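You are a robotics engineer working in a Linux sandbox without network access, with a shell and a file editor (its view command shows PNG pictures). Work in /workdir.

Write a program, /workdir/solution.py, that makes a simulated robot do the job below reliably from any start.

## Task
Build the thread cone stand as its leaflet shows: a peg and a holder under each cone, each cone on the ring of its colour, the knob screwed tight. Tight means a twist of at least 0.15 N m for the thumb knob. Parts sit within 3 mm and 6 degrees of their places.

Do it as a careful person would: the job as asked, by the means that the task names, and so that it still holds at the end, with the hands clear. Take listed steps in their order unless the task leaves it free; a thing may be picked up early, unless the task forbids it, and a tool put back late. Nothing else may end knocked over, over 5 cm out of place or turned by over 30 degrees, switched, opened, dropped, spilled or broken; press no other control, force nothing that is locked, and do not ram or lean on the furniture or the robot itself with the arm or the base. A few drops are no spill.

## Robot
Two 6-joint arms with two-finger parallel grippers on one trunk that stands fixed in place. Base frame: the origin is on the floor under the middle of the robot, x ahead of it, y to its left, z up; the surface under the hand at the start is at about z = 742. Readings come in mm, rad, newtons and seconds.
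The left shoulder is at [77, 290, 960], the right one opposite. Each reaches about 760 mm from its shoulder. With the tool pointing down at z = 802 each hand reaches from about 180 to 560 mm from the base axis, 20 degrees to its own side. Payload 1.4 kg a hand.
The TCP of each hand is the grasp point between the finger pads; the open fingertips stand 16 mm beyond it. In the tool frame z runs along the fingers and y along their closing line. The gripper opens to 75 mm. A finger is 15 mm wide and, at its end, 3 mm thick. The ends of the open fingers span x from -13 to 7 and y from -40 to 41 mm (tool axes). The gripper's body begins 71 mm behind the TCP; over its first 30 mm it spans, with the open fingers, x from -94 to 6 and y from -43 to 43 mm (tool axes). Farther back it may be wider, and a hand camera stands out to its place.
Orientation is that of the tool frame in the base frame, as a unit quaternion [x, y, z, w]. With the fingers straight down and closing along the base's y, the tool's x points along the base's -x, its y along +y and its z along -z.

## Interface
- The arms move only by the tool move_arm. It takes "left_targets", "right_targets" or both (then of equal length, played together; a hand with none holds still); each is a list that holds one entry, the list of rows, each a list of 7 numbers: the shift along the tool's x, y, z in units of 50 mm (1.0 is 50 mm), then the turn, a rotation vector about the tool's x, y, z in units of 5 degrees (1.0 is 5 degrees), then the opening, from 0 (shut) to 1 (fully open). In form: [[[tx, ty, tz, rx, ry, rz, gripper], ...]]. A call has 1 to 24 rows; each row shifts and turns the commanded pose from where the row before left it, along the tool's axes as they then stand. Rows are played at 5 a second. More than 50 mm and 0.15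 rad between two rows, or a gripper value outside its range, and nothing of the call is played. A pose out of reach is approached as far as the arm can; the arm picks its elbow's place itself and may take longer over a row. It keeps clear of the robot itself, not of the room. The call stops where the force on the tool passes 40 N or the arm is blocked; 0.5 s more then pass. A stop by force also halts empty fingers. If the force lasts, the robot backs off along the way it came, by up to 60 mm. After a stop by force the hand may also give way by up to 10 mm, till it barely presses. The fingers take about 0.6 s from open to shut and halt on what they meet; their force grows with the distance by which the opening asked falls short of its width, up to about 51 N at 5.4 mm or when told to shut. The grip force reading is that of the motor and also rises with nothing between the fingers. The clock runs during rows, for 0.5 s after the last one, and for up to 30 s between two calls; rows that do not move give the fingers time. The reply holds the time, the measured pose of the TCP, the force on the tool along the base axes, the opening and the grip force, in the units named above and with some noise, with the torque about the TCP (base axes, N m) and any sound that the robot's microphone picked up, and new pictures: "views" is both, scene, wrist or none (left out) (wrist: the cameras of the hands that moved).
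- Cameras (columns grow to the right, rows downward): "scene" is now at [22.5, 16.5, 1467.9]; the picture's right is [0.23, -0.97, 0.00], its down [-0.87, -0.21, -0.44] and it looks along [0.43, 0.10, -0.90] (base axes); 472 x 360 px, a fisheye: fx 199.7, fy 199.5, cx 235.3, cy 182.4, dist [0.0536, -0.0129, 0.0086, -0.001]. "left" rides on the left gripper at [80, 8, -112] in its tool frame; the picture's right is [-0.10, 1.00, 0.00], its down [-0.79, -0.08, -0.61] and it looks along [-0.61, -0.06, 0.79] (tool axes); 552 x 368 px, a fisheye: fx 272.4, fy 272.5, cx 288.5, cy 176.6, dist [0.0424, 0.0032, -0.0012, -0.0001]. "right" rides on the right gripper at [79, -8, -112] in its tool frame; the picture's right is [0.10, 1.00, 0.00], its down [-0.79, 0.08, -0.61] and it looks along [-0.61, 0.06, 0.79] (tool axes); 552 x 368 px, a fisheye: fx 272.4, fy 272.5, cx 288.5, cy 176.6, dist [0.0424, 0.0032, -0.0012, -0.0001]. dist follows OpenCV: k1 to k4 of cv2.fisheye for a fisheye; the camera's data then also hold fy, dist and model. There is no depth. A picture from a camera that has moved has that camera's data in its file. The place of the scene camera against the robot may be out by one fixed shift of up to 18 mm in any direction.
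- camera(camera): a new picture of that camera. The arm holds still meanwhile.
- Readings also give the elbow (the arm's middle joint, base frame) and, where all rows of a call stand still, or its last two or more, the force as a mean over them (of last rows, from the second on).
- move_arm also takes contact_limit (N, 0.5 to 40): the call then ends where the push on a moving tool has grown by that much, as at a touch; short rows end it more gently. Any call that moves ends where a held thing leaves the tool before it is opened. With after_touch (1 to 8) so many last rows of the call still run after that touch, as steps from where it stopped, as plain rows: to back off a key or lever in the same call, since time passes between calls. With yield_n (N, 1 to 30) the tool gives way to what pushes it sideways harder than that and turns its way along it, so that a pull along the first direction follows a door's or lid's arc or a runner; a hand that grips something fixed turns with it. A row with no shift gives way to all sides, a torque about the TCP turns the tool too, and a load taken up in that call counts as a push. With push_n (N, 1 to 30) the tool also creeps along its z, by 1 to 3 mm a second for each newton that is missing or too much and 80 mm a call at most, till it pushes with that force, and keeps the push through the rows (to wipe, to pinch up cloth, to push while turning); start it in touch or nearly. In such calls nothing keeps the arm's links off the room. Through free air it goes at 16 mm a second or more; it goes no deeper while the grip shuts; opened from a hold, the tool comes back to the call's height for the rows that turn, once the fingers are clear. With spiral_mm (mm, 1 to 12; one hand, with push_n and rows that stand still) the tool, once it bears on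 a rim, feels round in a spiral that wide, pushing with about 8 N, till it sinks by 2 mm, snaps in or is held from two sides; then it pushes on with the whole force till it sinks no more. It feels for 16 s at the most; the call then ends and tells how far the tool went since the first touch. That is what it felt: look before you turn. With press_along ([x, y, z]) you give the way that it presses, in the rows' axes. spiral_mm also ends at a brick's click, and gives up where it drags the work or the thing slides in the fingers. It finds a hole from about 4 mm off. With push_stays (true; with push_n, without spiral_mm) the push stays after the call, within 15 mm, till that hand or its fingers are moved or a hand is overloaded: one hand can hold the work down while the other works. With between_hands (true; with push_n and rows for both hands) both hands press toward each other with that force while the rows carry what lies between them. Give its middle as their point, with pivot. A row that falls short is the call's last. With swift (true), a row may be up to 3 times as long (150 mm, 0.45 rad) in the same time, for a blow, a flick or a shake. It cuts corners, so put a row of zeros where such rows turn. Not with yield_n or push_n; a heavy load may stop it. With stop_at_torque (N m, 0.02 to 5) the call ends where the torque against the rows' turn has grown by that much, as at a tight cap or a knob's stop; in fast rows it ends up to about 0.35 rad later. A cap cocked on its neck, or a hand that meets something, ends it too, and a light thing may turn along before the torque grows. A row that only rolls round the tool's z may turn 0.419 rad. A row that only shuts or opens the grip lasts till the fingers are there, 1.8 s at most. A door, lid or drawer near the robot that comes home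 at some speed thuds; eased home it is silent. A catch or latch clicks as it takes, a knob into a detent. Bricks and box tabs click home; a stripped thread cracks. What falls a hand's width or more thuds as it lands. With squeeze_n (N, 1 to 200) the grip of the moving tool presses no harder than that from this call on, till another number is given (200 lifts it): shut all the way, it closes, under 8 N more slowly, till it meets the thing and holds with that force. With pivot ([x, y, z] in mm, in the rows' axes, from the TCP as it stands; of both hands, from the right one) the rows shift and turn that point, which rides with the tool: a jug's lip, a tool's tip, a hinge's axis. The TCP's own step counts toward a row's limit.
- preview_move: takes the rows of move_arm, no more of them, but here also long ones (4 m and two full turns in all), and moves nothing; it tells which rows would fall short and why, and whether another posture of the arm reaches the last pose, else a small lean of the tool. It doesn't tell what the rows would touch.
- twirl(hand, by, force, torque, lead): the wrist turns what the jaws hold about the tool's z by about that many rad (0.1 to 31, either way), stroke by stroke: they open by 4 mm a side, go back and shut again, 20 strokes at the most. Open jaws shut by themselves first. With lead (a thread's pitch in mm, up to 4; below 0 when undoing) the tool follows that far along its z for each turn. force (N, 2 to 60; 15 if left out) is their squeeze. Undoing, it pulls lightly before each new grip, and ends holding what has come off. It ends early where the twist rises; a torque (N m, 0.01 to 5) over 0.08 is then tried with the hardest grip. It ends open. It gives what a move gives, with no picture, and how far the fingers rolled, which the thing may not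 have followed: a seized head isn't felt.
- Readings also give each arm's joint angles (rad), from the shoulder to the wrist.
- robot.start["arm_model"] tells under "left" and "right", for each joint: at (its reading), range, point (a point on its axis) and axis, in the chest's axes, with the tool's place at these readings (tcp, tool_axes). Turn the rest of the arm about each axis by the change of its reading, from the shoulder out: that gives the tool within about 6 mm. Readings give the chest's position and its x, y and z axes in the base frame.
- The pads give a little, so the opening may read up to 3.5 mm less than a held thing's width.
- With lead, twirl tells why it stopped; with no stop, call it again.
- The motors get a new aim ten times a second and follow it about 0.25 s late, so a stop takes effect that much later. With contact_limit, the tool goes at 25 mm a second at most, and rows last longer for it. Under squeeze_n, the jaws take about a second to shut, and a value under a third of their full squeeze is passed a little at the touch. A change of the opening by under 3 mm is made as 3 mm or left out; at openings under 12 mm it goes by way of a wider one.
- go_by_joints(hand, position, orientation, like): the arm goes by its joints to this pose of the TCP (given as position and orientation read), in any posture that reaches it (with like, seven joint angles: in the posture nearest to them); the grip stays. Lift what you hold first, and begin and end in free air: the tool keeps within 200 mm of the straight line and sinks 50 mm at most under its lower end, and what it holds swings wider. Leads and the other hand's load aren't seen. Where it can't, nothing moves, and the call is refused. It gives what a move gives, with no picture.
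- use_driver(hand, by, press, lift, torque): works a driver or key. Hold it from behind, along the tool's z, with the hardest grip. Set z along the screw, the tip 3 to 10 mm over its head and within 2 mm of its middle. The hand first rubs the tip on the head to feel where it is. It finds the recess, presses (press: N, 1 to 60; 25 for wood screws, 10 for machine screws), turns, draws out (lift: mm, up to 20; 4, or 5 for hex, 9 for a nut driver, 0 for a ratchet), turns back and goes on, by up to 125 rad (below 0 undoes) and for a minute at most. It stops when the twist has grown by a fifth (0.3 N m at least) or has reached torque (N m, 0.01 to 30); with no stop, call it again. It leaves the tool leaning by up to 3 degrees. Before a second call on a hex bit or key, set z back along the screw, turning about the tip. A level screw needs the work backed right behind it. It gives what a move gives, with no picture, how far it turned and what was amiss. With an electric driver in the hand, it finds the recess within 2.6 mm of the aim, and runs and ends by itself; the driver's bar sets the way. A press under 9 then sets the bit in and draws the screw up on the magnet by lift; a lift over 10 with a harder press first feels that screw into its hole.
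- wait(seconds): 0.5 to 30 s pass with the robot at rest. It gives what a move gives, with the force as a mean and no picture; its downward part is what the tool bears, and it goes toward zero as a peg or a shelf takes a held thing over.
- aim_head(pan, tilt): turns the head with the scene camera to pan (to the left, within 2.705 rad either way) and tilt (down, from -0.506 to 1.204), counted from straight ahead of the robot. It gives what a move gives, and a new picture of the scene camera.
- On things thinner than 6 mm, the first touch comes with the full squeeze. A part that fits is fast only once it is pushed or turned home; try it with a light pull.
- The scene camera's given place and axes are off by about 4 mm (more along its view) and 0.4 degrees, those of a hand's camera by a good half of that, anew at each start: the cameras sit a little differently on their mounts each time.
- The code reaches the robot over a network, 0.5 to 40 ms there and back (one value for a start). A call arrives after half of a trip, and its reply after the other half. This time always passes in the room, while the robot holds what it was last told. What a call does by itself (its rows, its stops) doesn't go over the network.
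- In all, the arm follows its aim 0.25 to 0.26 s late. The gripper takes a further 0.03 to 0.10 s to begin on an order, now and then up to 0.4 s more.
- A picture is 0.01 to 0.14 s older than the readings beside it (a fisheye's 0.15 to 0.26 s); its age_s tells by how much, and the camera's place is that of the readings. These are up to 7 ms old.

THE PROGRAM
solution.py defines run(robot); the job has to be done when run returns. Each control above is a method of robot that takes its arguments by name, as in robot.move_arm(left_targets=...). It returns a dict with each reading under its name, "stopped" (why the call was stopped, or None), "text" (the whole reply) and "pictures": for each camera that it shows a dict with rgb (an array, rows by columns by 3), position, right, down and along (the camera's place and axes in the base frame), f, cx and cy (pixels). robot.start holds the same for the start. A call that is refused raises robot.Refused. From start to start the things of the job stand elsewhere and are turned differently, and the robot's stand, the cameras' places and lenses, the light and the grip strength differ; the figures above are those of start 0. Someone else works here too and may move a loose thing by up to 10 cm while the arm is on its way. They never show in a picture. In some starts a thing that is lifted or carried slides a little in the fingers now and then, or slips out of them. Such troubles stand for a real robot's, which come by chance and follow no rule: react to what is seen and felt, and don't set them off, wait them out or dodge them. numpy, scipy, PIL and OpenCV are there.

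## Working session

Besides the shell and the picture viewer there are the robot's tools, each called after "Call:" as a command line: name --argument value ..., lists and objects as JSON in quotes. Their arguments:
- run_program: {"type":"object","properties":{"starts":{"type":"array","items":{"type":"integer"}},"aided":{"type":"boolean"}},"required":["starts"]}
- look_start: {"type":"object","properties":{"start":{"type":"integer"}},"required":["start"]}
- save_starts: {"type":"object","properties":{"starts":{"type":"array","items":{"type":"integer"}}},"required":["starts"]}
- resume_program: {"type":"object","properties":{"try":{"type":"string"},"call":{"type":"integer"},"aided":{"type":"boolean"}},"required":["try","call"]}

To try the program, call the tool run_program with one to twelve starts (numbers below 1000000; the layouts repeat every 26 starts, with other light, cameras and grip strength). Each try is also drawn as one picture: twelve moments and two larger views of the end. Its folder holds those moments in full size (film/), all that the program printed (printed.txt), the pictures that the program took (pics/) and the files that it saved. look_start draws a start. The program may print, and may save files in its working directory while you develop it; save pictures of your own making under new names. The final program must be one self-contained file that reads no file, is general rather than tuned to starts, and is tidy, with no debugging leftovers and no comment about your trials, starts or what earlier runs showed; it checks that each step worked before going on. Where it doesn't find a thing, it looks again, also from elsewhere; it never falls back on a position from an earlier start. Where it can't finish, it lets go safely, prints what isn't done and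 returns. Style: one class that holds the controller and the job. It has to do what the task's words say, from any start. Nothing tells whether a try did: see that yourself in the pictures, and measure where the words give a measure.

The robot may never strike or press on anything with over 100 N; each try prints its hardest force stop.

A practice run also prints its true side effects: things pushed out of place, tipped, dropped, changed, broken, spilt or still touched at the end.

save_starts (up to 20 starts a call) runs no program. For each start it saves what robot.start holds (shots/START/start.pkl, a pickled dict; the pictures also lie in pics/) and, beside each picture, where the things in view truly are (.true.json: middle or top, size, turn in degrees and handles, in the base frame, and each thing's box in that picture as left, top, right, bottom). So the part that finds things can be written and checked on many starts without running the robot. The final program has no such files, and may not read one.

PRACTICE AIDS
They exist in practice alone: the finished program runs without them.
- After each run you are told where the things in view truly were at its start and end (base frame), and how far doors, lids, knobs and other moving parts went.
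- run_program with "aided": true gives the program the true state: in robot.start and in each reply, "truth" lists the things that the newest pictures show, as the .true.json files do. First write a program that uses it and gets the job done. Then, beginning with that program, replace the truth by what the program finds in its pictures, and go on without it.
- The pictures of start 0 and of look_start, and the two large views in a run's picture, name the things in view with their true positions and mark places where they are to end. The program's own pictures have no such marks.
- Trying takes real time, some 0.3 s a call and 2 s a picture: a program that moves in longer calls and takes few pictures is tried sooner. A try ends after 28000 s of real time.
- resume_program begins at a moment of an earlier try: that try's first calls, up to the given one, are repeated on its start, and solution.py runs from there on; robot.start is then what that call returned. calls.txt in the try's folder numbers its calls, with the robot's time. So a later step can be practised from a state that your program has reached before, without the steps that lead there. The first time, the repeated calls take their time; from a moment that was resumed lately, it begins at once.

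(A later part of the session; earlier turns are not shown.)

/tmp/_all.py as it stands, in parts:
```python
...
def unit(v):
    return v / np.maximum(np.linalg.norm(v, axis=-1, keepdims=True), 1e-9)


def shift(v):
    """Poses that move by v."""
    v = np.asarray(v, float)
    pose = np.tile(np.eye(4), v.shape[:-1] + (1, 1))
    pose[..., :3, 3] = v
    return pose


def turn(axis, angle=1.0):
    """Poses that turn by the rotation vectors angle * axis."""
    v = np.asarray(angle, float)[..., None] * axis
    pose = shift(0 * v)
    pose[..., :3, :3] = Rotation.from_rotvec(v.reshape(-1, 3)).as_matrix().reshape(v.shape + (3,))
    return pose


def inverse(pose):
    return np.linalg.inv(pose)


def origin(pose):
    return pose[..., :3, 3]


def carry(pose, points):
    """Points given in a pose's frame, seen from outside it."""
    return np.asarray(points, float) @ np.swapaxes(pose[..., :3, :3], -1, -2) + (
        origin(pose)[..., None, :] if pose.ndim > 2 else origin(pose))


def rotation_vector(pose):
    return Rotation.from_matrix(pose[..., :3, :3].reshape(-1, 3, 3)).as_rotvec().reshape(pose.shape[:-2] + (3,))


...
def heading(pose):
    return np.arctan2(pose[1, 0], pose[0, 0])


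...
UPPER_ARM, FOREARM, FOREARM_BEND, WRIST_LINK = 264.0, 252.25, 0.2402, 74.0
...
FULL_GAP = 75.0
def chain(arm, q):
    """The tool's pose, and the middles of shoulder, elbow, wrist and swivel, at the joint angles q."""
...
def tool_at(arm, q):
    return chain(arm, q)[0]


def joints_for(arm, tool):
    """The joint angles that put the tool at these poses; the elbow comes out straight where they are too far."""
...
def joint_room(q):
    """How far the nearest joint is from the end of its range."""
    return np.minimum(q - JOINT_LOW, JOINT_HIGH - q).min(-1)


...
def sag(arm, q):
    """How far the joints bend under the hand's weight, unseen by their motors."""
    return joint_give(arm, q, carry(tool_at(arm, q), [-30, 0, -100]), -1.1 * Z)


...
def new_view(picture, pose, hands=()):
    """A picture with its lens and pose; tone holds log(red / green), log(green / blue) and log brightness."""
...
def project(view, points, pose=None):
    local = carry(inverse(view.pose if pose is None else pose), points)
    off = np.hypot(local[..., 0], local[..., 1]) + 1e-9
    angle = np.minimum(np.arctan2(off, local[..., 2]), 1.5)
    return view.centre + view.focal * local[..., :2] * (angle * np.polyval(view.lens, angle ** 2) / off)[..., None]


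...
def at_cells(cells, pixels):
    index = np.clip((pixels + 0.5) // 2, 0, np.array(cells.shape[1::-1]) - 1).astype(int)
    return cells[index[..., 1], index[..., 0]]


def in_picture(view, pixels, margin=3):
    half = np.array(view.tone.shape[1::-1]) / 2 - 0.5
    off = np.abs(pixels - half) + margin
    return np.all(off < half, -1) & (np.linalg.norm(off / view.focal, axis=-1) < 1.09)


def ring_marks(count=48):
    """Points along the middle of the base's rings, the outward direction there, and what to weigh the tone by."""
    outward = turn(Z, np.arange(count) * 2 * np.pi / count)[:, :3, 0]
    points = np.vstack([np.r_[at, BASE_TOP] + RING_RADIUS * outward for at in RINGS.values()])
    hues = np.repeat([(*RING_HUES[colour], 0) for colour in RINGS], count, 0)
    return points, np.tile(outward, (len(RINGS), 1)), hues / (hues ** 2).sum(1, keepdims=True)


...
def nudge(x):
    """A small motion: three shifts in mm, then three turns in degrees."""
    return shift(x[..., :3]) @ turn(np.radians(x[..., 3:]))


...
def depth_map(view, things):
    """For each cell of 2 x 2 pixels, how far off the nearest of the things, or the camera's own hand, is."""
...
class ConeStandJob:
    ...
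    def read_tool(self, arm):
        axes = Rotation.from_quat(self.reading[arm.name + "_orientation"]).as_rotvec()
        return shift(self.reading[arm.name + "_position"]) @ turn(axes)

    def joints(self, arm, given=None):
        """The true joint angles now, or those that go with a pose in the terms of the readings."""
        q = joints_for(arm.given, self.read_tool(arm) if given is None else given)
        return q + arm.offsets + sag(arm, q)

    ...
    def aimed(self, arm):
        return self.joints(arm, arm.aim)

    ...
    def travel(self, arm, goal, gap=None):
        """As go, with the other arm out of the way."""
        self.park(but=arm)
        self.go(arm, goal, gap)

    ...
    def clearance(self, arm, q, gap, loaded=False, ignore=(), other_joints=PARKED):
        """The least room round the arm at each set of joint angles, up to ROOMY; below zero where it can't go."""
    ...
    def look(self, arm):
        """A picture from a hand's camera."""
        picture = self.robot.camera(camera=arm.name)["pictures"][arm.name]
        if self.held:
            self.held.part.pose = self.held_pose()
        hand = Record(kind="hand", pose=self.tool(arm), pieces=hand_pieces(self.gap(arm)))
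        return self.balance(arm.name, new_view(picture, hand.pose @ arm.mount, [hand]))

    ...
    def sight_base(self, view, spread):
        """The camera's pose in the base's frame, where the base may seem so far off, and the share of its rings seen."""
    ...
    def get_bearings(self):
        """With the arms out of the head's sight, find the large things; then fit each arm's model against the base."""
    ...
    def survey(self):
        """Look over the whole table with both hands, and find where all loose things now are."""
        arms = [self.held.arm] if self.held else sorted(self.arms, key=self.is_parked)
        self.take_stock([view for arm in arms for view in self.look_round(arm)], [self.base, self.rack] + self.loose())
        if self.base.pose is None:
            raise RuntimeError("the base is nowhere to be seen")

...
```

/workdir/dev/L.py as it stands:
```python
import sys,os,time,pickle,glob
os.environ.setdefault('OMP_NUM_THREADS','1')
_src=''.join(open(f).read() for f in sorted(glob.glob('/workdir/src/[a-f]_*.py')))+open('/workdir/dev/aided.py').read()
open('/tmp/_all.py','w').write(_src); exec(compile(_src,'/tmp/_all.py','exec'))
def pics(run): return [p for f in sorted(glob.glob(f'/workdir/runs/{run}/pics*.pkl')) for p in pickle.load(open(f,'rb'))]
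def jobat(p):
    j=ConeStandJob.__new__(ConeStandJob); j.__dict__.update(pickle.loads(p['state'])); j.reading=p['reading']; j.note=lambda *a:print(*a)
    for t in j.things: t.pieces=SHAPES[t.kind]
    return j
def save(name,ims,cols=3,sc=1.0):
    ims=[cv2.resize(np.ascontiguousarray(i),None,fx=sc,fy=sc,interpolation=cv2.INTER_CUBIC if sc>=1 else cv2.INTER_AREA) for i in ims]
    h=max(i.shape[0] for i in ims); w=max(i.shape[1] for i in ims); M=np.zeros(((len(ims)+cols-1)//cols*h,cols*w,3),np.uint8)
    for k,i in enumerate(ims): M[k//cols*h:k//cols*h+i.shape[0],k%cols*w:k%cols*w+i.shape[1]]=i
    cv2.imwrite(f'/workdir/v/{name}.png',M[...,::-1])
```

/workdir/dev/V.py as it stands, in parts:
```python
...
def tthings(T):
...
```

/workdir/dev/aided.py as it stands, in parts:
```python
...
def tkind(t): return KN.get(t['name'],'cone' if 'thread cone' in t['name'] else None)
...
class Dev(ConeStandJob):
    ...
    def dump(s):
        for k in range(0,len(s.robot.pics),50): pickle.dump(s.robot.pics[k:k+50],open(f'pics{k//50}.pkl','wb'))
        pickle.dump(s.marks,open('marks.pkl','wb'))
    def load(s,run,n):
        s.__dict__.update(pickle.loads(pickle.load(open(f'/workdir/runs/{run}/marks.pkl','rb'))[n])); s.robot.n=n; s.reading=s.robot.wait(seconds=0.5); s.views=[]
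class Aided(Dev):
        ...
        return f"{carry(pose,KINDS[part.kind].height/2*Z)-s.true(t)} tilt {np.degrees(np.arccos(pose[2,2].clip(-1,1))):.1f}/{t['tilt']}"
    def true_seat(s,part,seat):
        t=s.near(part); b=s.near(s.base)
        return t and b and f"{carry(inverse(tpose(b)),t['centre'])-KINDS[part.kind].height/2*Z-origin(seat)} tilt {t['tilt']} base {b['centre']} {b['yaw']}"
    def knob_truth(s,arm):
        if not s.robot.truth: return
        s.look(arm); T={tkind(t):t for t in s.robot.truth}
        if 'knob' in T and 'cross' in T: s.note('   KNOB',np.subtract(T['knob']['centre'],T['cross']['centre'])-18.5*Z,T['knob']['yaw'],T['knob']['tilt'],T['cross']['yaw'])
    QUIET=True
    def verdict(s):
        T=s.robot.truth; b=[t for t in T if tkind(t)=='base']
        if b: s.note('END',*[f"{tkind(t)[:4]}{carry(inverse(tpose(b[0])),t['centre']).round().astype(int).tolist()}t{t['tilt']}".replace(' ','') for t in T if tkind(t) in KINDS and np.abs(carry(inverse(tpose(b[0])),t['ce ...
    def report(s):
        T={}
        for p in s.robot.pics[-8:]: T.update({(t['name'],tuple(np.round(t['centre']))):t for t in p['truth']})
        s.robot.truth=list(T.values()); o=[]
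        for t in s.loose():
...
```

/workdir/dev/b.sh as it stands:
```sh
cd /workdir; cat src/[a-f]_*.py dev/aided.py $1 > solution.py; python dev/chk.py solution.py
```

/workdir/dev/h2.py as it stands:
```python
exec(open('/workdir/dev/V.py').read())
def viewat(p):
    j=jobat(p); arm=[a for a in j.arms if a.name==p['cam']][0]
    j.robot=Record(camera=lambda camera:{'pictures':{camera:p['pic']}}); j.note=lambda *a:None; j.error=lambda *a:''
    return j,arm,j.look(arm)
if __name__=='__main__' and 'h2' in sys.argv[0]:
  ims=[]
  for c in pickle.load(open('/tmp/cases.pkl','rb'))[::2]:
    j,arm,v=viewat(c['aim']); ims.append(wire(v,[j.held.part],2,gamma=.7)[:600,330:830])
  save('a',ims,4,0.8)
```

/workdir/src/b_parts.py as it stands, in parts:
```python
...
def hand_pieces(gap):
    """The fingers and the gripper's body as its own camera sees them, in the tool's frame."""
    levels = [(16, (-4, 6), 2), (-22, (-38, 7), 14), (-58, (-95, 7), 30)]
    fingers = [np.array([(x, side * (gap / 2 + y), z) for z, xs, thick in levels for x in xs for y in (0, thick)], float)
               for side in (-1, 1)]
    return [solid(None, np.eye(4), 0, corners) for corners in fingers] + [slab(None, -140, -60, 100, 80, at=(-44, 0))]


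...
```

```bash
cd /workdir; cat > dev/k4.py <<'E'
# calibration data: joint readings and camera poses (true world frame) for all pictures with the rings in sight
exec(open('/workdir/dev/h2.py').read())
out=[]
for run in sys.argv[1:]:
    for p in pics(os.path.basename(run)):
        if p['cam']=='scene': continue
        j,arm,v=viewat(p); tb=[t for t in tthings(p['truth']) if t.kind=='base']
        if not tb or j.base.pose is None: continue
        cam,share=j.sight_base(v,25 if p['n']<34 else 8)
        if share<0.4: continue
        out.append(dict(run=run[-2:],arm=arm.name,n=p['n'],q=joints_for(arm.given,j.read_tool(arm)),cam=cam,base=tb[0].pose,share=share,given=arm.given,held=j.held and j.held.part.kind,lag=j.aimed(arm)-j.joints(arm)))
pickle.dump(out,open(f'/workdir/dev/calib_{sys.argv[1][-2:]}.pkl','wb')); print(len(out))
E
(python dev/k4.py runs/027_start5* &  python dev/k4.py runs/027_start6*; wait)
cat > dev/k5.py <<'E'
exec(open('/workdir/dev/L.py').read())
D=[d for f in glob.glob('/workdir/dev/calib_*.pkl') for d in pickle.load(open(f,'rb'))]
G={}
for d in D:
    g=G.setdefault((d['run'],d['arm']),[])
    if not g or np.abs(origin(d['base']-g[0]['base'])).max()<0.5 and abs(heading(d['base'])-heading(g[0]['base']))<1e-3: g.append(d)
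def fit(g,sp,test=None):
    a=g[0]['given']; q=np.array([d['q'] for d in g]); C=np.array([g[0]['base']@d['cam'] for d in g]); lag=np.array([d['lag'] for d in g]); sp=np.array(sp,float); S=np.array([sag(a,k) for k in q])
    tg=carry(inverse(C),[origin(g[0]['base'])+26*Z]); use=slice(None) if test is None else slice(0,test)
    def err(x):
        x=x*sp; m=Record(side=a.side,root=a.root@nudge(x[6:12]))
        qq=q+np.radians(x[:6])+S*(1+x[24:30])+(q-q[:7].mean(0))*x[30:36]/100
        e=inverse(C)@tool_at(m,qq)@nudge(x[18:24])@a.mount@nudge(x[12:18])
        return (carry(e,tg)-tg)[:,0],np.degrees(rotation_vector(e))
    def mis(x):
        p,r=err(x); return np.r_[x,p[use].ravel()/.55,r[use].ravel()/.15]
    s=least_squares(mis,0*sp,loss='soft_l1',f_scale=2); p,r=err(s.x)
    return s.x*sp,s.cost+0.5*np.linalg.slogdet(s.jac.T@s.jac)[1],np.sqrt((p**2).sum(1).mean()),np.sqrt((r**2).sum(1).mean())
M=[2.5,2.5,3,.25,.25,.25]; O=[0]*6
if __name__=='__main__' and 'k5' in sys.argv[0]:
  models={'now':[.5,.5,.5,2,1.5,2.5,20,20,15,.4,1,1]+M+O+O+O,
   'joints':[3,3,3,4,3,3,2,2,2,.3,.1,.1]+M+O+O+O,
   'tcp':[.5,.5,.5,.5,.5,.5,2,2,2,.3,.1,.1]+M+[2,2,2,3,3,3]+O+O,
   'both':[.5,.5,.5,2,1.5,2.5,20,20,15,.4,1,1]+M+[5,5,5,3,3,3]+O+O,
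   'sag':[.5,.5,.5,2,1.5,2.5,20,20,15,.4,1,1]+M+O+[1]*6+O,
   'gain':[.5,.5,.5,2,1.5,2.5,20,20,15,.4,1,1]+M+O+O+[1]*6}
  for k,g in sorted(G.items()):
    if len(g)>15: print(*k,len(g),*[f"{n} {r[1]:.0f} {r[2]:.1f} {r[3]:.2f};" for n,sp in models.items() for r in [fit(g,sp)]])
E
python dev/k5.py
```

```text
165
205
53 left 28 now 111 1.0 0.16; joints 130 1.0 0.17; tcp 133 1.0 0.17; both 118 1.0 0.16; sag 105 0.9 0.15; gain 109 0.9 0.14;
53 right 23 now 86 0.8 0.15; joints 92 0.9 0.17; tcp 101 0.9 0.17; both 92 0.8 0.15; sag 87 0.8 0.14; gain 92 0.8 0.13;
64 left 21 now 81 0.7 0.18; joints 87 0.8 0.19; tcp 85 0.8 0.19; both 87 0.7 0.18; sag 78 0.7 0.14; gain 86 0.7 0.15;
```

```bash
cd /workdir; sed -i "s/.max()<0.5 and abs/.max()<1.5 and abs/; s/if len(g)>15: print/if len(g)>6: print/" dev/k5.py; python dev/k5.py
```

```text
53 left 28 now 111 1.0 0.16; joints 130 1.0 0.17; tcp 133 1.0 0.17; both 118 1.0 0.16; sag 105 0.9 0.15; gain 109 0.9 0.14;
53 right 23 now 86 0.8 0.15; joints 92 0.9 0.17; tcp 101 0.9 0.17; both 92 0.8 0.15; sag 87 0.8 0.14; gain 92 0.8 0.13;
54 left 27 now 152 1.2 0.31; joints 160 1.3 0.31; tcp 174 1.3 0.31; both 159 1.2 0.31; sag 149 1.2 0.29; gain 153 1.3 0.27;
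54 right 12 now 150 3.4 0.22; joints 173 3.4 0.23; tcp 186 3.4 0.24; both 153 3.4 0.22; sag 138 2.9 0.21; gain 122 1.8 0.24;
57 left 8 now 53 0.8 0.16; joints 55 0.9 0.17; tcp 57 0.9 0.16; both 59 0.8 0.15; sag 53 0.7 0.13; gain 57 0.6 0.11;
57 right 9 now 54 0.6 0.15; joints 67 0.6 0.22; tcp 66 0.6 0.22; both 61 0.6 0.15; sag 55 0.6 0.13; gain 61 0.6 0.13;
59 left 12 now 64 0.8 0.15; joints 74 0.9 0.17; tcp 73 0.9 0.17; both 70 0.8 0.15; sag 65 0.7 0.14; gain 71 0.7 0.13;
59 right 12 now 63 0.7 0.17; joints 81 0.7 0.20; tcp 81 0.7 0.21; both 69 0.7 0.17; sag 64 0.6 0.15; gain 70 0.6 0.15;
60 left 12 now 65 0.8 0.16; joints 71 0.9 0.19; tcp 78 0.9 0.19; both 71 0.8 0.16; sag 68 0.8 0.15; gain 72 0.8 0.15;
60 right 12 now 83 1.4 0.16; joints 111 1.5 0.18; tcp 120 1.5 0.18; both 89 1.4 0.16; sag 77 1.1 0.14; gain 84 1.1 0.16;
61 left 8 now 59 1.0 0.18; joints 66 1.2 0.20; tcp 70 1.2 0.20; both 65 1.0 0.17; sag 59 0.9 0.15; gain 61 0.8 0.11;
61 right 10 now 63 0.9 0.19; joints 70 1.0 0.20; tcp 68 1.0 0.20; both 70 0.9 0.19; sag 64 0.7 0.17; gain 69 0.7 0.16;
64 left 21 now 81 0.7 0.18; joints 87 0.8 0.19; tcp 85 0.8 0.19; both 87 0.7 0.18; sag 78 0.7 0.14; gain 86 0.7 0.15;
64 right 14 now 65 0.7 0.18; joints 73 0.8 0.20; tcp 73 0.8 0.19; both 72 0.7 0.18; sag 63 0.6 0.14; gain 66 0.5 0.11;
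67 left 25 now 109 1.0 0.21; joints 114 1.0 0.22; tcp 112 1.0 0.22; both 116 1.0 0.21; sag 105 0.9 0.17; gain 102 0.8 0.16;
67 right 8 now 63 1.1 0.17; joints 74 1.1 0.23; tcp 81 1.2 0.23; both 69 1.1 0.17; sag 63 1.0 0.14; gain 69 1.0 0.13;
```

```bash
cd /workdir; cat > dev/k6.py <<'E'
exec(open('/workdir/dev/k5.py').read())
def fit(g,sp,test=None,full=False):
    a=g[0]['given']; q=np.array([d['q'] for d in g]); C=np.array([g[0]['base']@d['cam'] for d in g]); sp=np.array(sp,float); S=np.array([sag(a,k) for k in q])
    tg=carry(inverse(C),[origin(g[0]['base'])+26*Z]); use=slice(None) if test is None else slice(0,test)
    def err(x):
        x=x*sp; m=Record(side=a.side,root=a.root@nudge(x[6:12]))
        T,P=chain(m,q+np.radians(x[:6])+S*(1+x[18:24])); out=unit(P[0]-origin(m.root))
        d=x[24]*out+x[25]*np.cross(Z,out)+sum(x[26+k]*unit(P[k+1]-P[k]) for k in range(3))+(origin(T)-origin(T)[:7].mean(0))@x[29:38].reshape(3,3).T/100
        e=inverse(C)@shift(d)@T@a.mount@nudge(x[12:18])
        return np.einsum('nij,nj->ni',C[:,:3,:3],(carry(e,tg)-tg)[:,0]),np.degrees(rotation_vector(e))
    def mis(x):
        p,r=err(x); return np.r_[x,p[use].ravel()/.55,r[use].ravel()/.15]
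    s=least_squares(mis,0*sp,loss='soft_l1',f_scale=2); p,r=err(s.x)
    if full: return s.x*sp,p,r
    return s.x*sp,s.cost+0.5*np.linalg.slogdet(s.jac.T@s.jac)[1],np.sqrt((p**2).sum(1).mean()),np.sqrt((r**2).sum(1).mean())
N=[.5,.5,.5,2,1.5,2.5,20,20,15,.4,1,1]+M
if 'k6' in sys.argv[0]:
  models={'now':N+O+[0]*14,'sh':N+O+[20,20]+[0]*12,'len':N+O+[0,0,8,8,8]+[0]*9,'aff':N+O+[0]*5+[2]*9}
  for k in [('54','right'),('54','left'),('60','right'),('67','left'),('53','left')]:
    g=G[k]; print(*k,len(g),*[f"{n} {r[1]:.0f} {r[2]:.1f} {r[3]:.2f};" for n,sp in models.items() for r in [fit(g,sp)]])
  g=G['54','right']; x,p,r=fit(g,models['now'],7,True)
  for d,a,b in zip(g,p,r): print(d['n'],d['held'],d['q'],a,b,origin(d['base']))
E
python dev/k6.py
```

```text
54 right 12 now 159 3.4 0.22; sh 156 3.1 0.23; len 110 1.6 0.23; aff 98 1.2 0.20;
54 left 27 now 152 1.2 0.31; sh 154 1.2 0.30; len 154 1.1 0.31; aff 160 1.1 0.30;
60 right 12 now 82 1.4 0.16; sh 83 1.3 0.15; len 84 1.2 0.17; aff 85 1.0 0.15;
67 left 25 now 109 1.0 0.21; sh 114 1.0 0.21; len 108 0.9 0.21; aff 117 0.8 0.21;
53 left 28 now 111 1.0 0.16; sh 113 1.0 0.16; len 109 0.9 0.16; aff 114 0.8 0.16;
20 None [ 0.4  0.7  1.   1.3  1.6 -0. ] [-3.  -0.3  1.4] [-0.1 -0.  -0.1] [511. -31. 732.]
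22 None [ 0.3  0.6  1.4  1.2  1.1 -1.2] [-0.3  0.3 -0.3] [ 0.  -0.1 -0. ] [511. -31. 732.]
24 None [ 0.9  0.3  1.6  1.1  1.9 -0.9] [ 0.3  0.5 -0.2] [-0.1  0.1 -0. ] [511. -31. 732.]
26 None [0.5 0.2 2.  0.5 1.6 0.8] [ 0.1 -1.1 -0.2] [ 0.1 -0.3  0.1] [511. -31. 732.]
28 None [0.3 0.4 1.5 1.4 1.5 1. ] [ 0.4 -0.6  0. ] [0.1 0.1 0.2] [511. -31. 732.]
30 None [ 0.5 -0.   1.9  0.9  1.4  1.8] [-0.2  0.3 -0.5] [ 0.  -0.  -0.2] [511. -31. 732.]
32 None [0.6 0.6 1.2 1.3 1.7 1.9] [1.2 0.7 0.2] [-0.   0.2 -0.1] [511. -31. 732.]
37 None [ 0.4  0.2  1.4  1.5  1.9 -1.1] [-0.7 -2.4 -1.3] [0.1 0.1 0.1] [511. -31. 732.]
40 None [0.4 0.2 1.3 1.5 1.2 1.9] [1.3 0.7 0.1] [0.  0.2 0.1] [511. -31. 732.]
118 None [0.4 1.  0.8 0.9 1.6 0.1] [-8.3 -0.8  3.7] [-0.2  0.  -0.2] [511. -31. 732.]
129 None [0.4 1.  1.1 0.7 1.6 0.1] [-5.1 -1.1  1.9] [ 0.1  0.  -0.1] [511. -31. 732.]
131 None [0.4 0.9 1.  0.8 1.6 0.1] [-5.8 -1.5  2.8] [-0.1  0.  -0.1] [511. -31. 732.]
```

```bash
cd /workdir; cat > dev/k7.py <<'E'
exec(open('/workdir/dev/k5.py').read())
def fit(g,sp,test=None,full=False):
    a=g[0]['given']; q=np.array([d['q'] for d in g]); C=np.array([g[0]['base']@d['cam'] for d in g]); sp=np.array(sp,float); S=np.array([sag(a,k) for k in q])
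    tg=carry(inverse(C),[origin(g[0]['base'])+26*Z]); use=slice(None) if test is None else slice(0,test)
    def err(x):
        x=x*sp; m=Record(side=a.side,root=a.root@nudge(x[6:12])); qq=q+np.radians(x[:6])+S*(1+x[18:24])
        T=tool_at(m,qq); d=origin(tool_at(m,qq+np.radians(x[24:30]-x[30]*x[:6]))-T)
        e=inverse(C)@shift(d)@T@a.mount@nudge(x[12:18])
        return np.einsum('nij,nj->ni',C[:,:3,:3],(carry(e,tg)-tg)[:,0]),np.degrees(rotation_vector(e))
    def mis(x):
        p,r=err(x); return np.r_[x,p[use].ravel()/.55,r[use].ravel()/.15]
    s=least_squares(mis,0*sp,loss='soft_l1',f_scale=2); p,r=err(s.x)
    if full: return s.x*sp,p,r
    return s.x*sp,s.cost+0.5*np.linalg.slogdet(s.jac.T@s.jac)[1],np.sqrt((p**2).sum(1).mean()),np.sqrt((r**2).sum(1).mean())
N=[.5,.5,.5,2,1.5,2.5,20,20,15,.4,1,1]+M; J=[.5,.5,.5,3,2,3,2,2,2,.1,.1,.3]+M
np.set_printoptions(precision=2)
if 'k7' in sys.argv[0]:
  models={'now':N+O+O+[0],'sep':J+O+[.5,.5,.5,3,2,3,0],'k':J+O+O+[1]}
  for k,g in sorted(G.items()):
    R=[fit(g,sp) for sp in models.values()]; print(*k,len(g),*[f"{n} {r[1]:.0f} {r[2]:.1f} {r[3]:.2f};" for n,r in zip(models,R)],R[-1][0][[0,1,2,3,4,5,6,7,8,30]].round(1).tolist())
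E
python dev/k7.py
```

```text
53 left 28 now 111 1.0 0.16; sep 132 1.0 0.18; k 129 1.0 0.18; [0.2, 0.8, -0.8, 1.5, -0.0, -2.8, 6.8, 2.9, -0.7, -0.2]
53 right 23 now 85 0.8 0.15; sep 97 0.9 0.17; k 92 0.9 0.17; [-0.8, 0.2, -0.4, 1.9, -2.3, 4.1, 4.8, -3.2, -0.8, -0.1]
54 left 27 now 152 1.2 0.31; sep 161 1.2 0.31; k 159 1.2 0.31; [-0.7, 0.5, -0.9, 3.8, -1.8, -1.0, 9.9, 0.3, -1.5, -0.1]
54 right 12 now 159 3.4 0.22; sep 176 3.4 0.24; k 178 3.5 0.24; [-0.0, 0.4, -0.6, -5.8, 0.2, -1.2, -22.4, 0.5, 7.0, 0.1]
57 left 8 now 53 0.8 0.16; sep 56 0.9 0.18; k 54 0.9 0.17; [0.4, -0.4, -0.4, -0.8, 1.8, 1.2, -3.8, 0.2, -1.6, -0.0]
57 right 9 now 53 0.6 0.15; sep 67 0.6 0.23; k 63 0.7 0.21; [0.2, 0.1, 0.1, 1.2, 0.4, -1.0, 5.1, 0.6, 0.7, 0.0]
59 left 12 now 65 0.8 0.15; sep 73 0.8 0.17; k 70 0.9 0.16; [-0.1, -0.0, -0.1, 1.6, 0.6, -1.5, 3.8, -1.6, -0.4, 0.0]
59 right 12 now 63 0.7 0.17; sep 81 0.7 0.20; k 78 0.7 0.20; [-0.1, 0.6, 0.1, 1.2, -0.7, -2.5, 6.0, -1.7, 1.7, -0.0]
60 left 12 now 65 0.8 0.16; sep 68 0.8 0.18; k 68 0.9 0.19; [0.2, 0.1, -0.4, 2.7, 1.4, 3.4, 6.3, 0.6, -0.6, 0.0]
60 right 12 now 82 1.4 0.16; sep 111 1.4 0.18; k 109 1.4 0.19; [0.0, 0.3, 0.4, 3.9, -0.5, -3.4, 19.6, -0.3, -1.7, -0.1]
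61 left 8 now 60 1.0 0.18; sep 63 1.1 0.20; k 61 1.1 0.20; [0.3, -0.4, -0.1, -2.1, 1.3, -1.6, -6.1, -1.3, 1.8, 0.2]
61 right 10 now 63 0.9 0.19; sep 67 0.9 0.22; k 63 0.9 0.21; [0.1, -0.0, -0.0, -0.9, 0.3, 3.9, -1.3, -0.5, 0.3, 0.6]
64 left 21 now 81 0.7 0.18; sep 89 0.7 0.19; k 84 0.8 0.19; [0.1, 0.1, -0.3, -0.9, 0.9, -0.2, -3.7, -1.5, 3.0, 0.0]
64 right 14 now 65 0.7 0.18; sep 74 0.8 0.19; k 70 0.8 0.19; [-0.1, -0.3, 0.2, 1.0, -0.6, -1.1, 6.6, -1.5, -0.2, 0.1]
67 left 25 now 109 1.0 0.21; sep 114 1.0 0.22; k 111 1.0 0.22; [-0.6, 0.0, -0.0, 0.7, -0.8, -0.5, 2.1, -2.6, 0.9, -0.1]
67 right 8 now 63 1.1 0.17; sep 71 1.1 0.21; k 74 1.2 0.19; [0.0, -0.0, -0.3, -2.8, -1.5, -5.1, -11.7, -3.0, 0.9, -0.2]
```

```bash
cd /workdir; cat > dev/m8.py <<'E'
def main(job):
    job.get_bearings(); job.survey(); arm=job.arms[1]; out=[]
    R=np.random.default_rng(1)
    *place,yaw,tilt,roll=R.uniform([-280,-350,100,-2.6,-0.6,-0.9],[150,350,330,2.6,1.1,0.9],(30000,6)).T
    tools=shift(origin(job.base.pose)+np.transpose(place))@turn(Z,yaw)@turn(Y,np.pi-tilt)@turn(X,roll)
    q=joints_for(arm,tools); ok=joint_room(q-arm.offsets)>.1; q,tools=q[ok],tools[ok]
    view=new_view(job.robot.start["pictures"][arm.name],arm.mount); rings=carry(job.base.pose,ring_marks(6)[0]); px=project(view,rings,tools@arm.mount)
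    hand=depth_map(view,[Record(kind="hand",pose=np.eye(4),pieces=hand_pieces(FULL_GAP))])
    shown=(np.isinf(at_cells(hand,px+[0,15]))&in_picture(view,px,20)).mean(1); away=origin(tools@arm.mount)-rings.mean(0)
    q=q[(shown>.7)&(unit(away)[:,2]>.5)&(np.linalg.norm(away,axis=1)<430)]; q=q[job.clearance(arm,q,FULL_GAP)>=29]
    ch=[0]
    while len(ch)<60: ch.append(np.linalg.norm((q[:,None]-q[ch])*[1,1.5,1.5,1,1,.5],axis=-1).min(1).argmax())
    for s in q[sorted(ch,key=lambda k:q[k,5])]:
        try: job.travel(arm,s)
        except RuntimeError as e: continue
        cam,share=job.sight_base(job.look(arm),15)
        if share>.4: out.append(dict(q=joints_for(arm.given,job.read_tool(arm)),cam=cam,base=job.base.pose,share=share,given=arm.given,lag=job.aimed(arm)-job.joints(arm),qr=job.reading['right_joint angles'],truth=[t for t in job.robot.truth if tkind(t)=='base']))
    pickle.dump(out,open('dense.pkl','wb')); job.robot.pics=[]
E
sh dev/b.sh dev/m8.py
```

```text
unused time
unused edge_marks
```

Call:
run_program --starts '[54,60]' --aided true

```text
start 54: the program ran to its end; ended at 307 s after 177 calls; force stops 0; side effects: none; picture: runs/030_start54/film.png
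truly, at the start (base frame, mm): cone stand base middle [511.0, -31.0, 745.0], turned -179.0 degrees; spool peg middle [528.0, 335.0, 785.0], turned -89.0 degrees; cone holder middle [300.0, 184.0, 746.0], turned -1.0 degrees; red thread cone middle [561.0, -337.0, 789.0], turned -94.0 degrees; spool peg middle [529.0, 285.0, 785.0], turned -89.0 degrees; cone holder middle [309.0, 2.0, 746.0], turned 87.0 degrees; yellow thread cone middle [505.0, -196.0, 789.0], turned -163.0 degrees; spool peg middle [530.0, 235.0, 785.0], turned -89.0 degrees; cone holder middle [377.0, 121.0, 746.0], turned 64.0 degrees; green thread cone middle [305.0, -135.0, 789.0], turned 165.0 degrees; spool peg middle [531.0, 185.0, 785.0], turned -89.0 degrees; cone holder middle [650.0, 278.0, 746.0], turned 58.0 degrees; blue thread cone middle [448.0, -347.0, 789.0], turned 160.0 degrees; square mast middle [532.0, 135.0, 844.0], turned -89.0 degrees; thread guide cross middle [321.0, -353.0, 741.0], turned -163.0 degrees; thumb knob middle [389.0, 376.0, 741.0], turned 28.0 degrees
truly, at the end (base frame, mm): cone stand base middle [511.0, -31.0, 745.0], turned -179.0 degrees; spool peg middle [528.0, 335.0, 785.0], turned -89.0 degrees; cone holder middle [300.0, 184.0, 746.0], turned -1.0 degrees; red thread cone middle [561.0, -337.0, 789.0], turned -94.0 degrees; spool peg middle [529.0, 285.0, 785.0], turned -89.0 degrees; cone holder middle [309.0, 2.0, 746.0], turned 87.0 degrees; yellow thread cone middle [505.0, -196.0, 789.0], turned -163.0 degrees; spool peg middle [530.0, 235.0, 785.0], turned -89.0 degrees; cone holder middle [377.0, 121.0, 746.0], turned 64.0 degrees; green thread cone middle [305.0, -135.0, 789.0], turned 165.0 degrees; spool peg middle [531.0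, 185.0, 785.0], turned -89.0 degrees; cone holder middle [650.0, 278.0, 746.0], turned 58.0 degrees; blue thread cone middle [448.0, -347.0, 789.0], turned 160.0 degrees; square mast middle [532.0, 135.0, 844.0], turned -89.0 degrees; thread guide cross middle [321.0, -353.0, 741.0], turned -163.0 degrees; thumb knob middle [389.0, 376.0, 741.0], turned 28.0 degrees

start 60: the program ran to its end; ended at 320 s after 177 calls; force stops 0; side effects: none; picture: runs/030_start60/film.png
truly, at the start (base frame, mm): cone stand base middle [389.0, -79.0, 745.0], turned -90.0 degrees; spool peg middle [604.0, 298.0, 786.0], turned -104.0 degrees; cone holder middle [577.0, -82.0, 746.0], turned 102.0 degrees; red thread cone middle [528.0, -456.0, 789.0], turned -31.0 degrees; spool peg middle [591.0, 250.0, 786.0], turned -104.0 degrees; cone holder middle [354.0, 287.0, 746.0], turned -70.0 degrees; yellow thread cone middle [573.0, -269.0, 789.0], turned -101.0 degrees; spool peg middle [579.0, 202.0, 786.0], turned -104.0 degrees; cone holder middle [588.0, -188.0, 746.0], turned -52.0 degrees; green thread cone middle [411.0, -309.0, 789.0], turned 6.0 degrees; spool peg middle [567.0, 153.0, 786.0], turned -104.0 degrees; cone holder middle [229.0, -96.0, 746.0], turned 9.0 degrees; blue thread cone middle [646.0, -355.0, 789.0], turned 84.0 degrees; square mast middle [554.0, 105.0, 844.0], turned -104.0 degrees; thread guide cross middle [277.0, -309.0, 741.0], turned -20.0 degrees; thumb knob middle [367.0, 383.0, 742.0], turned -39.0 degrees
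truly, at the end (base frame, mm): cone stand base middle [389.0, -79.0, 745.0], turned -90.0 degrees; spool peg middle [604.0, 298.0, 786.0], turned -104.0 degrees; cone holder middle [577.0, -82.0, 746.0], turned 102.0 degrees; spool peg middle [591.0, 250.0, 786.0], turned -104.0 degrees; cone holder middle [354.0, 287.0, 746.0], turned -70.0 degrees; yellow thread cone middle [573.0, -269.0, 789.0], turned -101.0 degrees; spool peg middle [579.0, 202.0, 786.0], turned -104.0 degrees; cone holder middle [588.0, -188.0, 746.0], turned -52.0 degrees; green thread cone middle [411.0, -309.0, 789.0], turned 6.0 degrees; spool peg middle [567.0, 153.0, 786.0], turned -104.0 degrees; cone holder middle [229.0, -96.0, 746.0], turned 9.0 degrees; blue thread cone middle [646.0, -355.0, 789.0], turned 84.0 degrees; square mast middle [554.0, 105.0, 844.0], turned -104.0 degrees; thread guide cross middle [277.0, -309.0, 741.0], turned -20.0 degrees; thumb knob middle [367.0, 383.0, 742.0], turned -39.0 degrees; cone stand leaflet middle [754.0, -101.0, 865.0], turned -96.0 degrees
```

```bash
cd /workdir; sed -i 's/    QUIET=True/    QUIET=False/' dev/aided.py; cat > dev/k8.py <<'E'
exec(open('/workdir/dev/k7.py').read())
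DD={s:pickle.load(open(f'/workdir/runs/030_start{s}/dense.pkl','rb')) for s in (54,60)}
if 'k8' in sys.argv[0]:
  ims=[]
  for s,g in DD.items():
    x,p,r=fit(g,N+[1]*6+O+[0],None,True); q=np.array([d['q'] for d in g]); a=g[0]['given']
    print(s,len(g),x[:24].round(1).tolist(),p.std(0),r.std(0)); print('qr',(np.array([d['qr'] for d in g])-q).mean(0)*57.3,(np.array([d['qr'] for d in g])-q).std(0)*57.3)
    C=np.array([g[0]['base']@d['cam'] for d in g]); T=C@inverse(a.mount@nudge(x[12:18])); d=origin(T-tool_at(a,q)); print('tcp err',d.mean(0),d.std(0))
    F=np.c_[q,origin(tool_at(a,q))]
    for c in (0,2):
      for k in range(9):
        im=np.full((110,130,3),255,np.uint8); im[55]=200; im[:,0]=0; im[0]=0
        for u,v in zip((F[:,k]-F[:,k].min())/np.ptp(F[:,k])*120+5,55-p[:,c]*6): cv2.circle(im,(int(u),int(v)),1,(0,0,200),-1)
        ims.append(im)
  save('a',ims,9)
E
python dev/k8.py
```

```text
54 58 [-0.1, -0.1, 0.6, -6.0, -0.1, -0.9, -8.0, -2.1, 13.1, -0.3, -0.9, -0.2, 2.6, -2.3, 2.4, -0.1, 0.3, 0.1, 0.0, 1.3, -1.7, -0.5, 0.1, -0.6] [2.19 0.83 1.19] [0.12 0.12 0.13]Traceback (most recent call last):
  File "/workdir/dev/k8.py", line 7, in <module>
    print(s,len(g),x[:24].round(1).tolist(),p.std(0),r.std(0)); print('qr',(np.array([d['qr'] for d in g])-q).mean(0)*57.3,(np.array([d['qr'] for d in g])-q).std(0)*57.3)
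                                                                            ~~~~~~~~~~~~~~~~~~~~~~~~~~~~~~^~
ValueError: operands could not be broadcast together with shapes (58,7) (58,6) 
```

View /workdir/v/a.png

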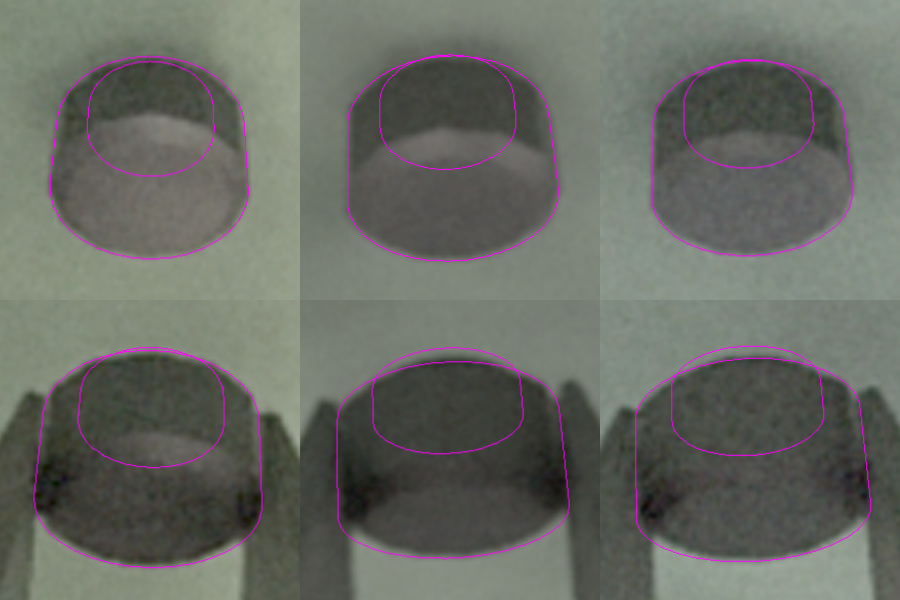

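```bash
cd /workdir; rm v/a.png; sed -i "s/np.array(\[d\['qr'\] for d in g\])/np.delete([d['qr'] for d in g],2,1)/g" dev/k8.py; python dev/k8.py
```

```text
54 58 [-0.1, -0.1, 0.6, -6.0, -0.1, -0.9, -8.0, -2.1, 13.1, -0.3, -0.9, -0.2, 2.6, -2.3, 2.4, -0.1, 0.3, 0.1, 0.0, 1.3, -1.7, -0.5, 0.1, -0.6] [2.19 0.83 1.19] [0.12 0.12 0.13]
qr [-0.01 -0.01  0.    0.01 -0.   -0.  ] [0.04 0.06 0.11 0.1  0.08 0.07]
tcp err [ 9.19  3.96 17.06] [4.8  5.5  7.38]
60 60 [0.1, 0.1, 0.7, 4.2, -0.6, -3.4, 34.8, -3.7, 4.5, -0.1, -1.2, 0.2, 1.1, -1.0, -2.7, -0.2, 0.1, 0.0, 0.0, 0.7, -1.9, -0.2, 0.1, -0.2] [1.58 0.84 0.49] [0.11 0.17 0.13]
qr [ 0.    0.01 -0.01  0.01 -0.01  0.01] [0.05 0.06 0.08 0.08 0.07 0.06]
tcp err [ 21.21 -11.35   0.56] [4.95 6.86 7.92]
```

View /workdir/v/a.png

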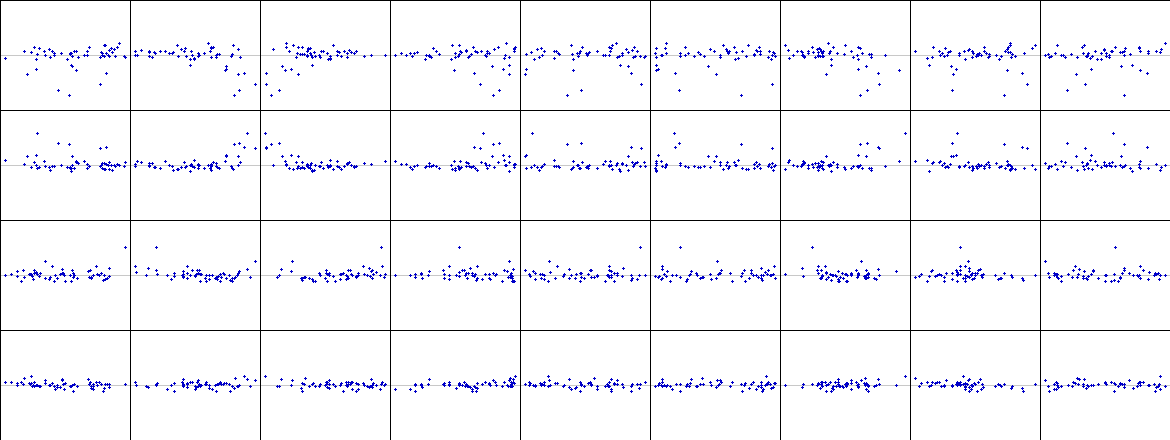

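```bash
cd /workdir; cat > dev/k9.py <<'E'
exec(open('/workdir/dev/k8.py').read())
def jac(a,q):
    T=tool_at(a,q); Tq=tool_at(a,q[:,None]+1e-5*np.eye(6))
    return np.swapaxes(np.concatenate([(origin(Tq)-origin(T)[:,None])/1000,rotation_vector(Tq@inverse(T)[:,None])],-1)/1e-5,1,2)
def fit(g,sp,mode,test=None):
    a=g[0]['given']; q=np.array([d['q'] for d in g]); C=np.array([g[0]['base']@d['cam'] for d in g]); sp=np.array(sp,float); S=np.array([sag(a,k) for k in q]); J0=jac(a,q)
    tg=carry(inverse(C),[origin(g[0]['base'])+26*Z]); use=slice(None) if test is None else slice(0,test)
    def err(x):
        x=x*sp; m=Record(side=a.side,root=a.root@nudge(x[6:12])); lam=0.03*np.exp(x[27]); s=np.r_[x[24:27]/1000,0,0,0]
        def dls(J): return (np.swapaxes(J,1,2)@np.linalg.inv(J@np.swapaxes(J,1,2)+lam**2*np.eye(6)))@s
        dq=dls(J0)
        if mode=='back':
            for _ in range(3): dq=dls(jac(a,q+dq+np.radians(x[:6])))
        if mode=='radial':
            dq=0; b=q[:,2]-FOREARM_BEND; P=chain(a,q)[1]; u=unit(P[2]-P[0]); d=-u*(u@s[:3]*1000*lam**2/(lam**2+(0.258*np.sin(b/2))**2))[:,None]
        else: d=0*X
        e=inverse(C)@shift(d)@tool_at(m,q+dq+np.radians(x[:6])+S*(1+x[18:24]))@a.mount@nudge(x[12:18])
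        return np.einsum('nij,nj->ni',C[:,:3,:3],(carry(e,tg)-tg)[:,0]),np.degrees(rotation_vector(e))
    def mis(x):
        p,r=err(x); return np.r_[x,p[use].ravel()/.55,r[use].ravel()/.15]
    s=least_squares(mis,0*sp,loss='soft_l1',f_scale=2); p,r=err(s.x)
    return s.x*sp,s.cost,p,r
if 'k9' in sys.argv[0]:
  for s,g in DD.items():
    for mode in('fwd','back','radial'):
        x,c,p,r=fit(g,N+[1]*6+[15,15,15,1],mode); print(s,mode,round(c),p.std(0),r.std(0),x[:12].round(1).tolist(),x[18:27].round(1).tolist(),round(.03*np.exp(x[27]),3))
E
python dev/k9.py
```

```text
54 fwd 331 [2.03 0.83 1.15] [0.11 0.13 0.13] [-0.0, 0.3, 0.2, -6.1, -0.0, -0.9, 5.9, -3.7, -12.8, -0.3, -1.0, -0.2] [0.0, 1.3, -0.5, -0.7, 0.1, -0.6, -13.5, 1.5, 27.8] 0.027
54 back 333 [1.76 0.9  1.29] [0.12 0.12 0.13] [0.0, -0.1, 0.5, -6.0, -0.0, -0.9, 10.2, -11.6, 17.7, -0.2, -0.9, -0.3] [-0.0, 1.6, -1.1, -0.6, 0.0, -0.8, -19.1, 8.5, -4.0] 0.022
54 radial 322 [1.34 0.96 1.45] [0.12 0.12 0.13] [-0.1, -0.1, 0.5, -6.0, -0.0, -1.0, -9.1, -2.4, 13.3, -0.2, -0.9, -0.2] [-0.0, 1.7, -1.8, -0.4, 0.1, -0.7, -32.2, 13.3, 20.3] 0.046
60 fwd 196 [1.16 0.82 0.44] [0.11 0.17 0.13] [0.1, 0.1, 0.9, 4.2, -0.5, -3.4, 23.5, -5.7, 6.5, -0.1, -1.4, 0.2] [-0.0, 0.6, -2.4, -0.1, 0.0, -0.3, 12.6, 2.4, -2.4] 0.037
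60 back 199 [1.1  0.83 0.46] [0.11 0.17 0.13] [0.1, 0.0, 0.9, 4.2, -0.6, -3.3, 25.5, -4.0, 2.9, -0.1, -1.2, 0.3] [-0.0, 0.6, -2.3, -0.2, 0.0, -0.2, 10.6, 0.4, 1.2] 0.044
60 radial 208 [1.04 0.83 0.49] [0.11 0.17 0.13] [0.1, 0.1, 0.7, 4.2, -0.6, -3.3, 35.4, -3.5, 4.3, -0.2, -1.2, 0.2] [0.0, 0.3, -2.1, -0.2, 0.0, -0.2, 29.2, -8.3, 3.6] 0.034
```

```bash
cd /workdir; python - <<'E'
s=open('dev/k9.py').read()
s=s.replace("        if mode=='radial':","""        if mode[:4]=='clip':
            mx=lam*5; lam=1e-3; dq=0
            for _ in range(3 if 'b' in mode else 1):
                dq=dls(jac(a,q+dq*(.5 if 'h' in mode else 1)+np.radians(x[:6]))); dq=dq*np.minimum(1,mx/np.abs(dq+1e-9).max(1))[:,None]
        if mode=='radial':""").replace("('fwd','back','radial')","('clip','clipb','clipbh')").replace("np.r_[x[24:27]/1000,0,0,0]","np.r_[(x[24:27]+4.2*x[3]*X)/1000,0,0,0]")
open('dev/k9.py','w').write(s)
E
python dev/k9.py
```

```text
54 clip 186 [0.78 0.79 0.58] [0.12 0.13 0.14] [0.0, 0.2, 0.2, -5.8, -0.2, -0.9, 12.0, -1.9, 6.4, -0.4, -0.9, -0.3] [-0.0, 1.1, -1.7, -0.5, 0.1, -0.5, 3.4, -0.3, 7.1] 0.024
54 clipb 207 [0.9  0.89 0.68] [0.12 0.12 0.13] [-0.0, -0.0, 0.3, -5.9, -0.1, -0.9, 10.3, -2.5, 7.5, -0.2, -1.0, -0.2] [-0.0, 1.5, -1.1, -0.5, 0.1, -0.6, 5.7, -0.5, 5.3] 0.02
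54 clipbh 192 [0.82 0.84 0.62] [0.12 0.12 0.13] [0.1, 0.1, 0.2, -5.8, -0.1, -1.0, 12.5, -2.1, 6.7, -0.3, -0.9, -0.3] [-0.0, 1.3, -1.4, -0.5, 0.1, -0.5, 3.0, -0.6, 6.4] 0.024
60 clip 187 [0.77 0.81 0.48] [0.12 0.17 0.13] [0.1, 0.1, 0.7, 4.2, -0.6, -3.4, 23.4, -5.1, 3.0, -0.1, -1.2, 0.2] [-0.0, 0.4, -1.9, -0.2, 0.1, -0.2, -5.8, 1.7, 1.4] 0.016
60 clipb 185 [0.7  0.79 0.53] [0.11 0.17 0.13] [-0.1, 0.0, 0.9, 4.2, -0.5, -3.4, 22.1, -6.2, 2.7, -0.1, -1.3, 0.4] [-0.0, 0.8, -2.2, -0.2, 0.0, -0.2, -4.3, 2.5, 1.4] 0.021
60 clipbh 175 [0.67 0.8  0.46] [0.11 0.17 0.13] [0.0, 0.2, 0.7, 4.1, -0.6, -3.4, 17.2, -6.4, 2.5, -0.1, -1.2, 0.2] [-0.0, 0.5, -1.8, -0.2, 0.1, -0.1, 0.6, 2.7, 1.9] 0.029
```

```bash
cd /workdir; cat > dev/k10.py <<'E'
exec(open('/workdir/dev/k8.py').read())
Q0=np.array([0,.3,1.5,np.pi-1.8,np.pi/2,0])
def fit(g,sp,test=7,lim=.12,mean=0,comp=1):
    a=g[0]['given']; q=np.array([d['q'] for d in g]); C=np.array([g[0]['base']@d['cam'] for d in g]); sp=np.array(sp,float); S=np.array([sag(a,k) for k in q]); T0=tool_at(a,q)
    tg=carry(inverse(C),[origin(g[0]['base'])+26*Z]); use=slice(0,test)
    def err(x):
        x=x*sp+mean; m=Record(side=a.side,root=a.root@nudge(x[6:12])); o=np.radians(x[:6]); s=x[24:27]+comp*origin(tool_at(a,Q0)-tool_at(a,Q0+o))
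        dq=(joints_for(a,shift(.01*s)@T0)-q)/.01; dq/=np.maximum(np.abs(dq).max(-1,keepdims=True)/lim,1)
        e=inverse(C)@tool_at(m,q+dq+o+S*(1+x[18:24]))@a.mount@nudge(x[12:18])
        return np.einsum('nij,nj->ni',C[:,:3,:3],(carry(e,tg)-tg)[:,0]),np.degrees(rotation_vector(e))
    def mis(x):
        p,r=err(x); return np.r_[x,p[use].ravel()/.55,r[use].ravel()/.13]
    s=least_squares(mis,0*sp,loss='soft_l1',f_scale=2); p,r=err(s.x)
    return s.x*sp+mean,np.sqrt((p[7:]**2).sum(1).mean())
gs=[g for k,g in sorted(G.items()) if len(g)>9]
def ev(n,*a,**k): e=np.array([fit(g,*a,**k)[1] for g in gs]); print(n,e.round(1),e.mean().round(2))
ev('now',N+O+[0]*3,comp=0)
N2=[.5,.5,.5,3,1.5,2.5,15,15,15,.4,1,1]+M
ev('new',N2+O+[0]*3); ev('new3',N2+O+[3]*3); ev('lim.15',N2+O+[0]*3,lim=.15)
Xs=np.array([fit(g,N2+[1]*6+[3]*3,99)[0] for g in gs+list(DD.values())]); print(Xs.mean(0).round(2).tolist()); print(Xs.std(0).round(2).tolist())
mean=np.zeros(27); mean[[1,2,10,19,20,21]]=Xs.mean(0)[[1,2,10,19,20,21]]; ev('mean',N2+O+[0]*3,mean=mean)
E
python dev/k10.py
```

```text
now [1.4 1.3 2.1 5.8 1.7 0.9 1.1 2.5 1.1 1.5 1.  1.7] 1.84
new [1.4 1.3 2.5 3.5 1.7 1.  1.1 2.1 1.1 1.5 1.  1.7] 1.65
new3 [1.4 1.3 2.4 1.9 1.7 1.  1.1 2.1 1.1 1.5 1.  1.7] 1.51
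lim.15 [1.4 1.3 2.1 2.3 1.7 1.  1.1 2.2 1.1 1.5 1.  1.7] 1.52
[-0.04, 0.27, 0.11, 0.7, -0.33, -0.43, 2.99, -0.28, -1.02, -0.03, -1.0, -0.02, 1.29, -0.1, 0.03, -0.08, 0.09, 0.03, -0.0, 0.49, -0.5, -0.39, -0.01, 0.05, -0.81, -0.15, 0.34]
[0.21, 0.32, 0.35, 3.1, 0.96, 2.45, 5.81, 2.79, 2.73, 0.15, 0.32, 0.31, 1.1, 1.42, 2.89, 0.14, 0.15, 0.08, 0.0, 0.53, 0.68, 0.2, 0.25, 0.49, 2.16, 1.44, 1.52]
mean [1.3 1.3 2.8 2.8 1.  0.9 1.  1.7 1.  1.2 0.8 1.7] 1.44
```

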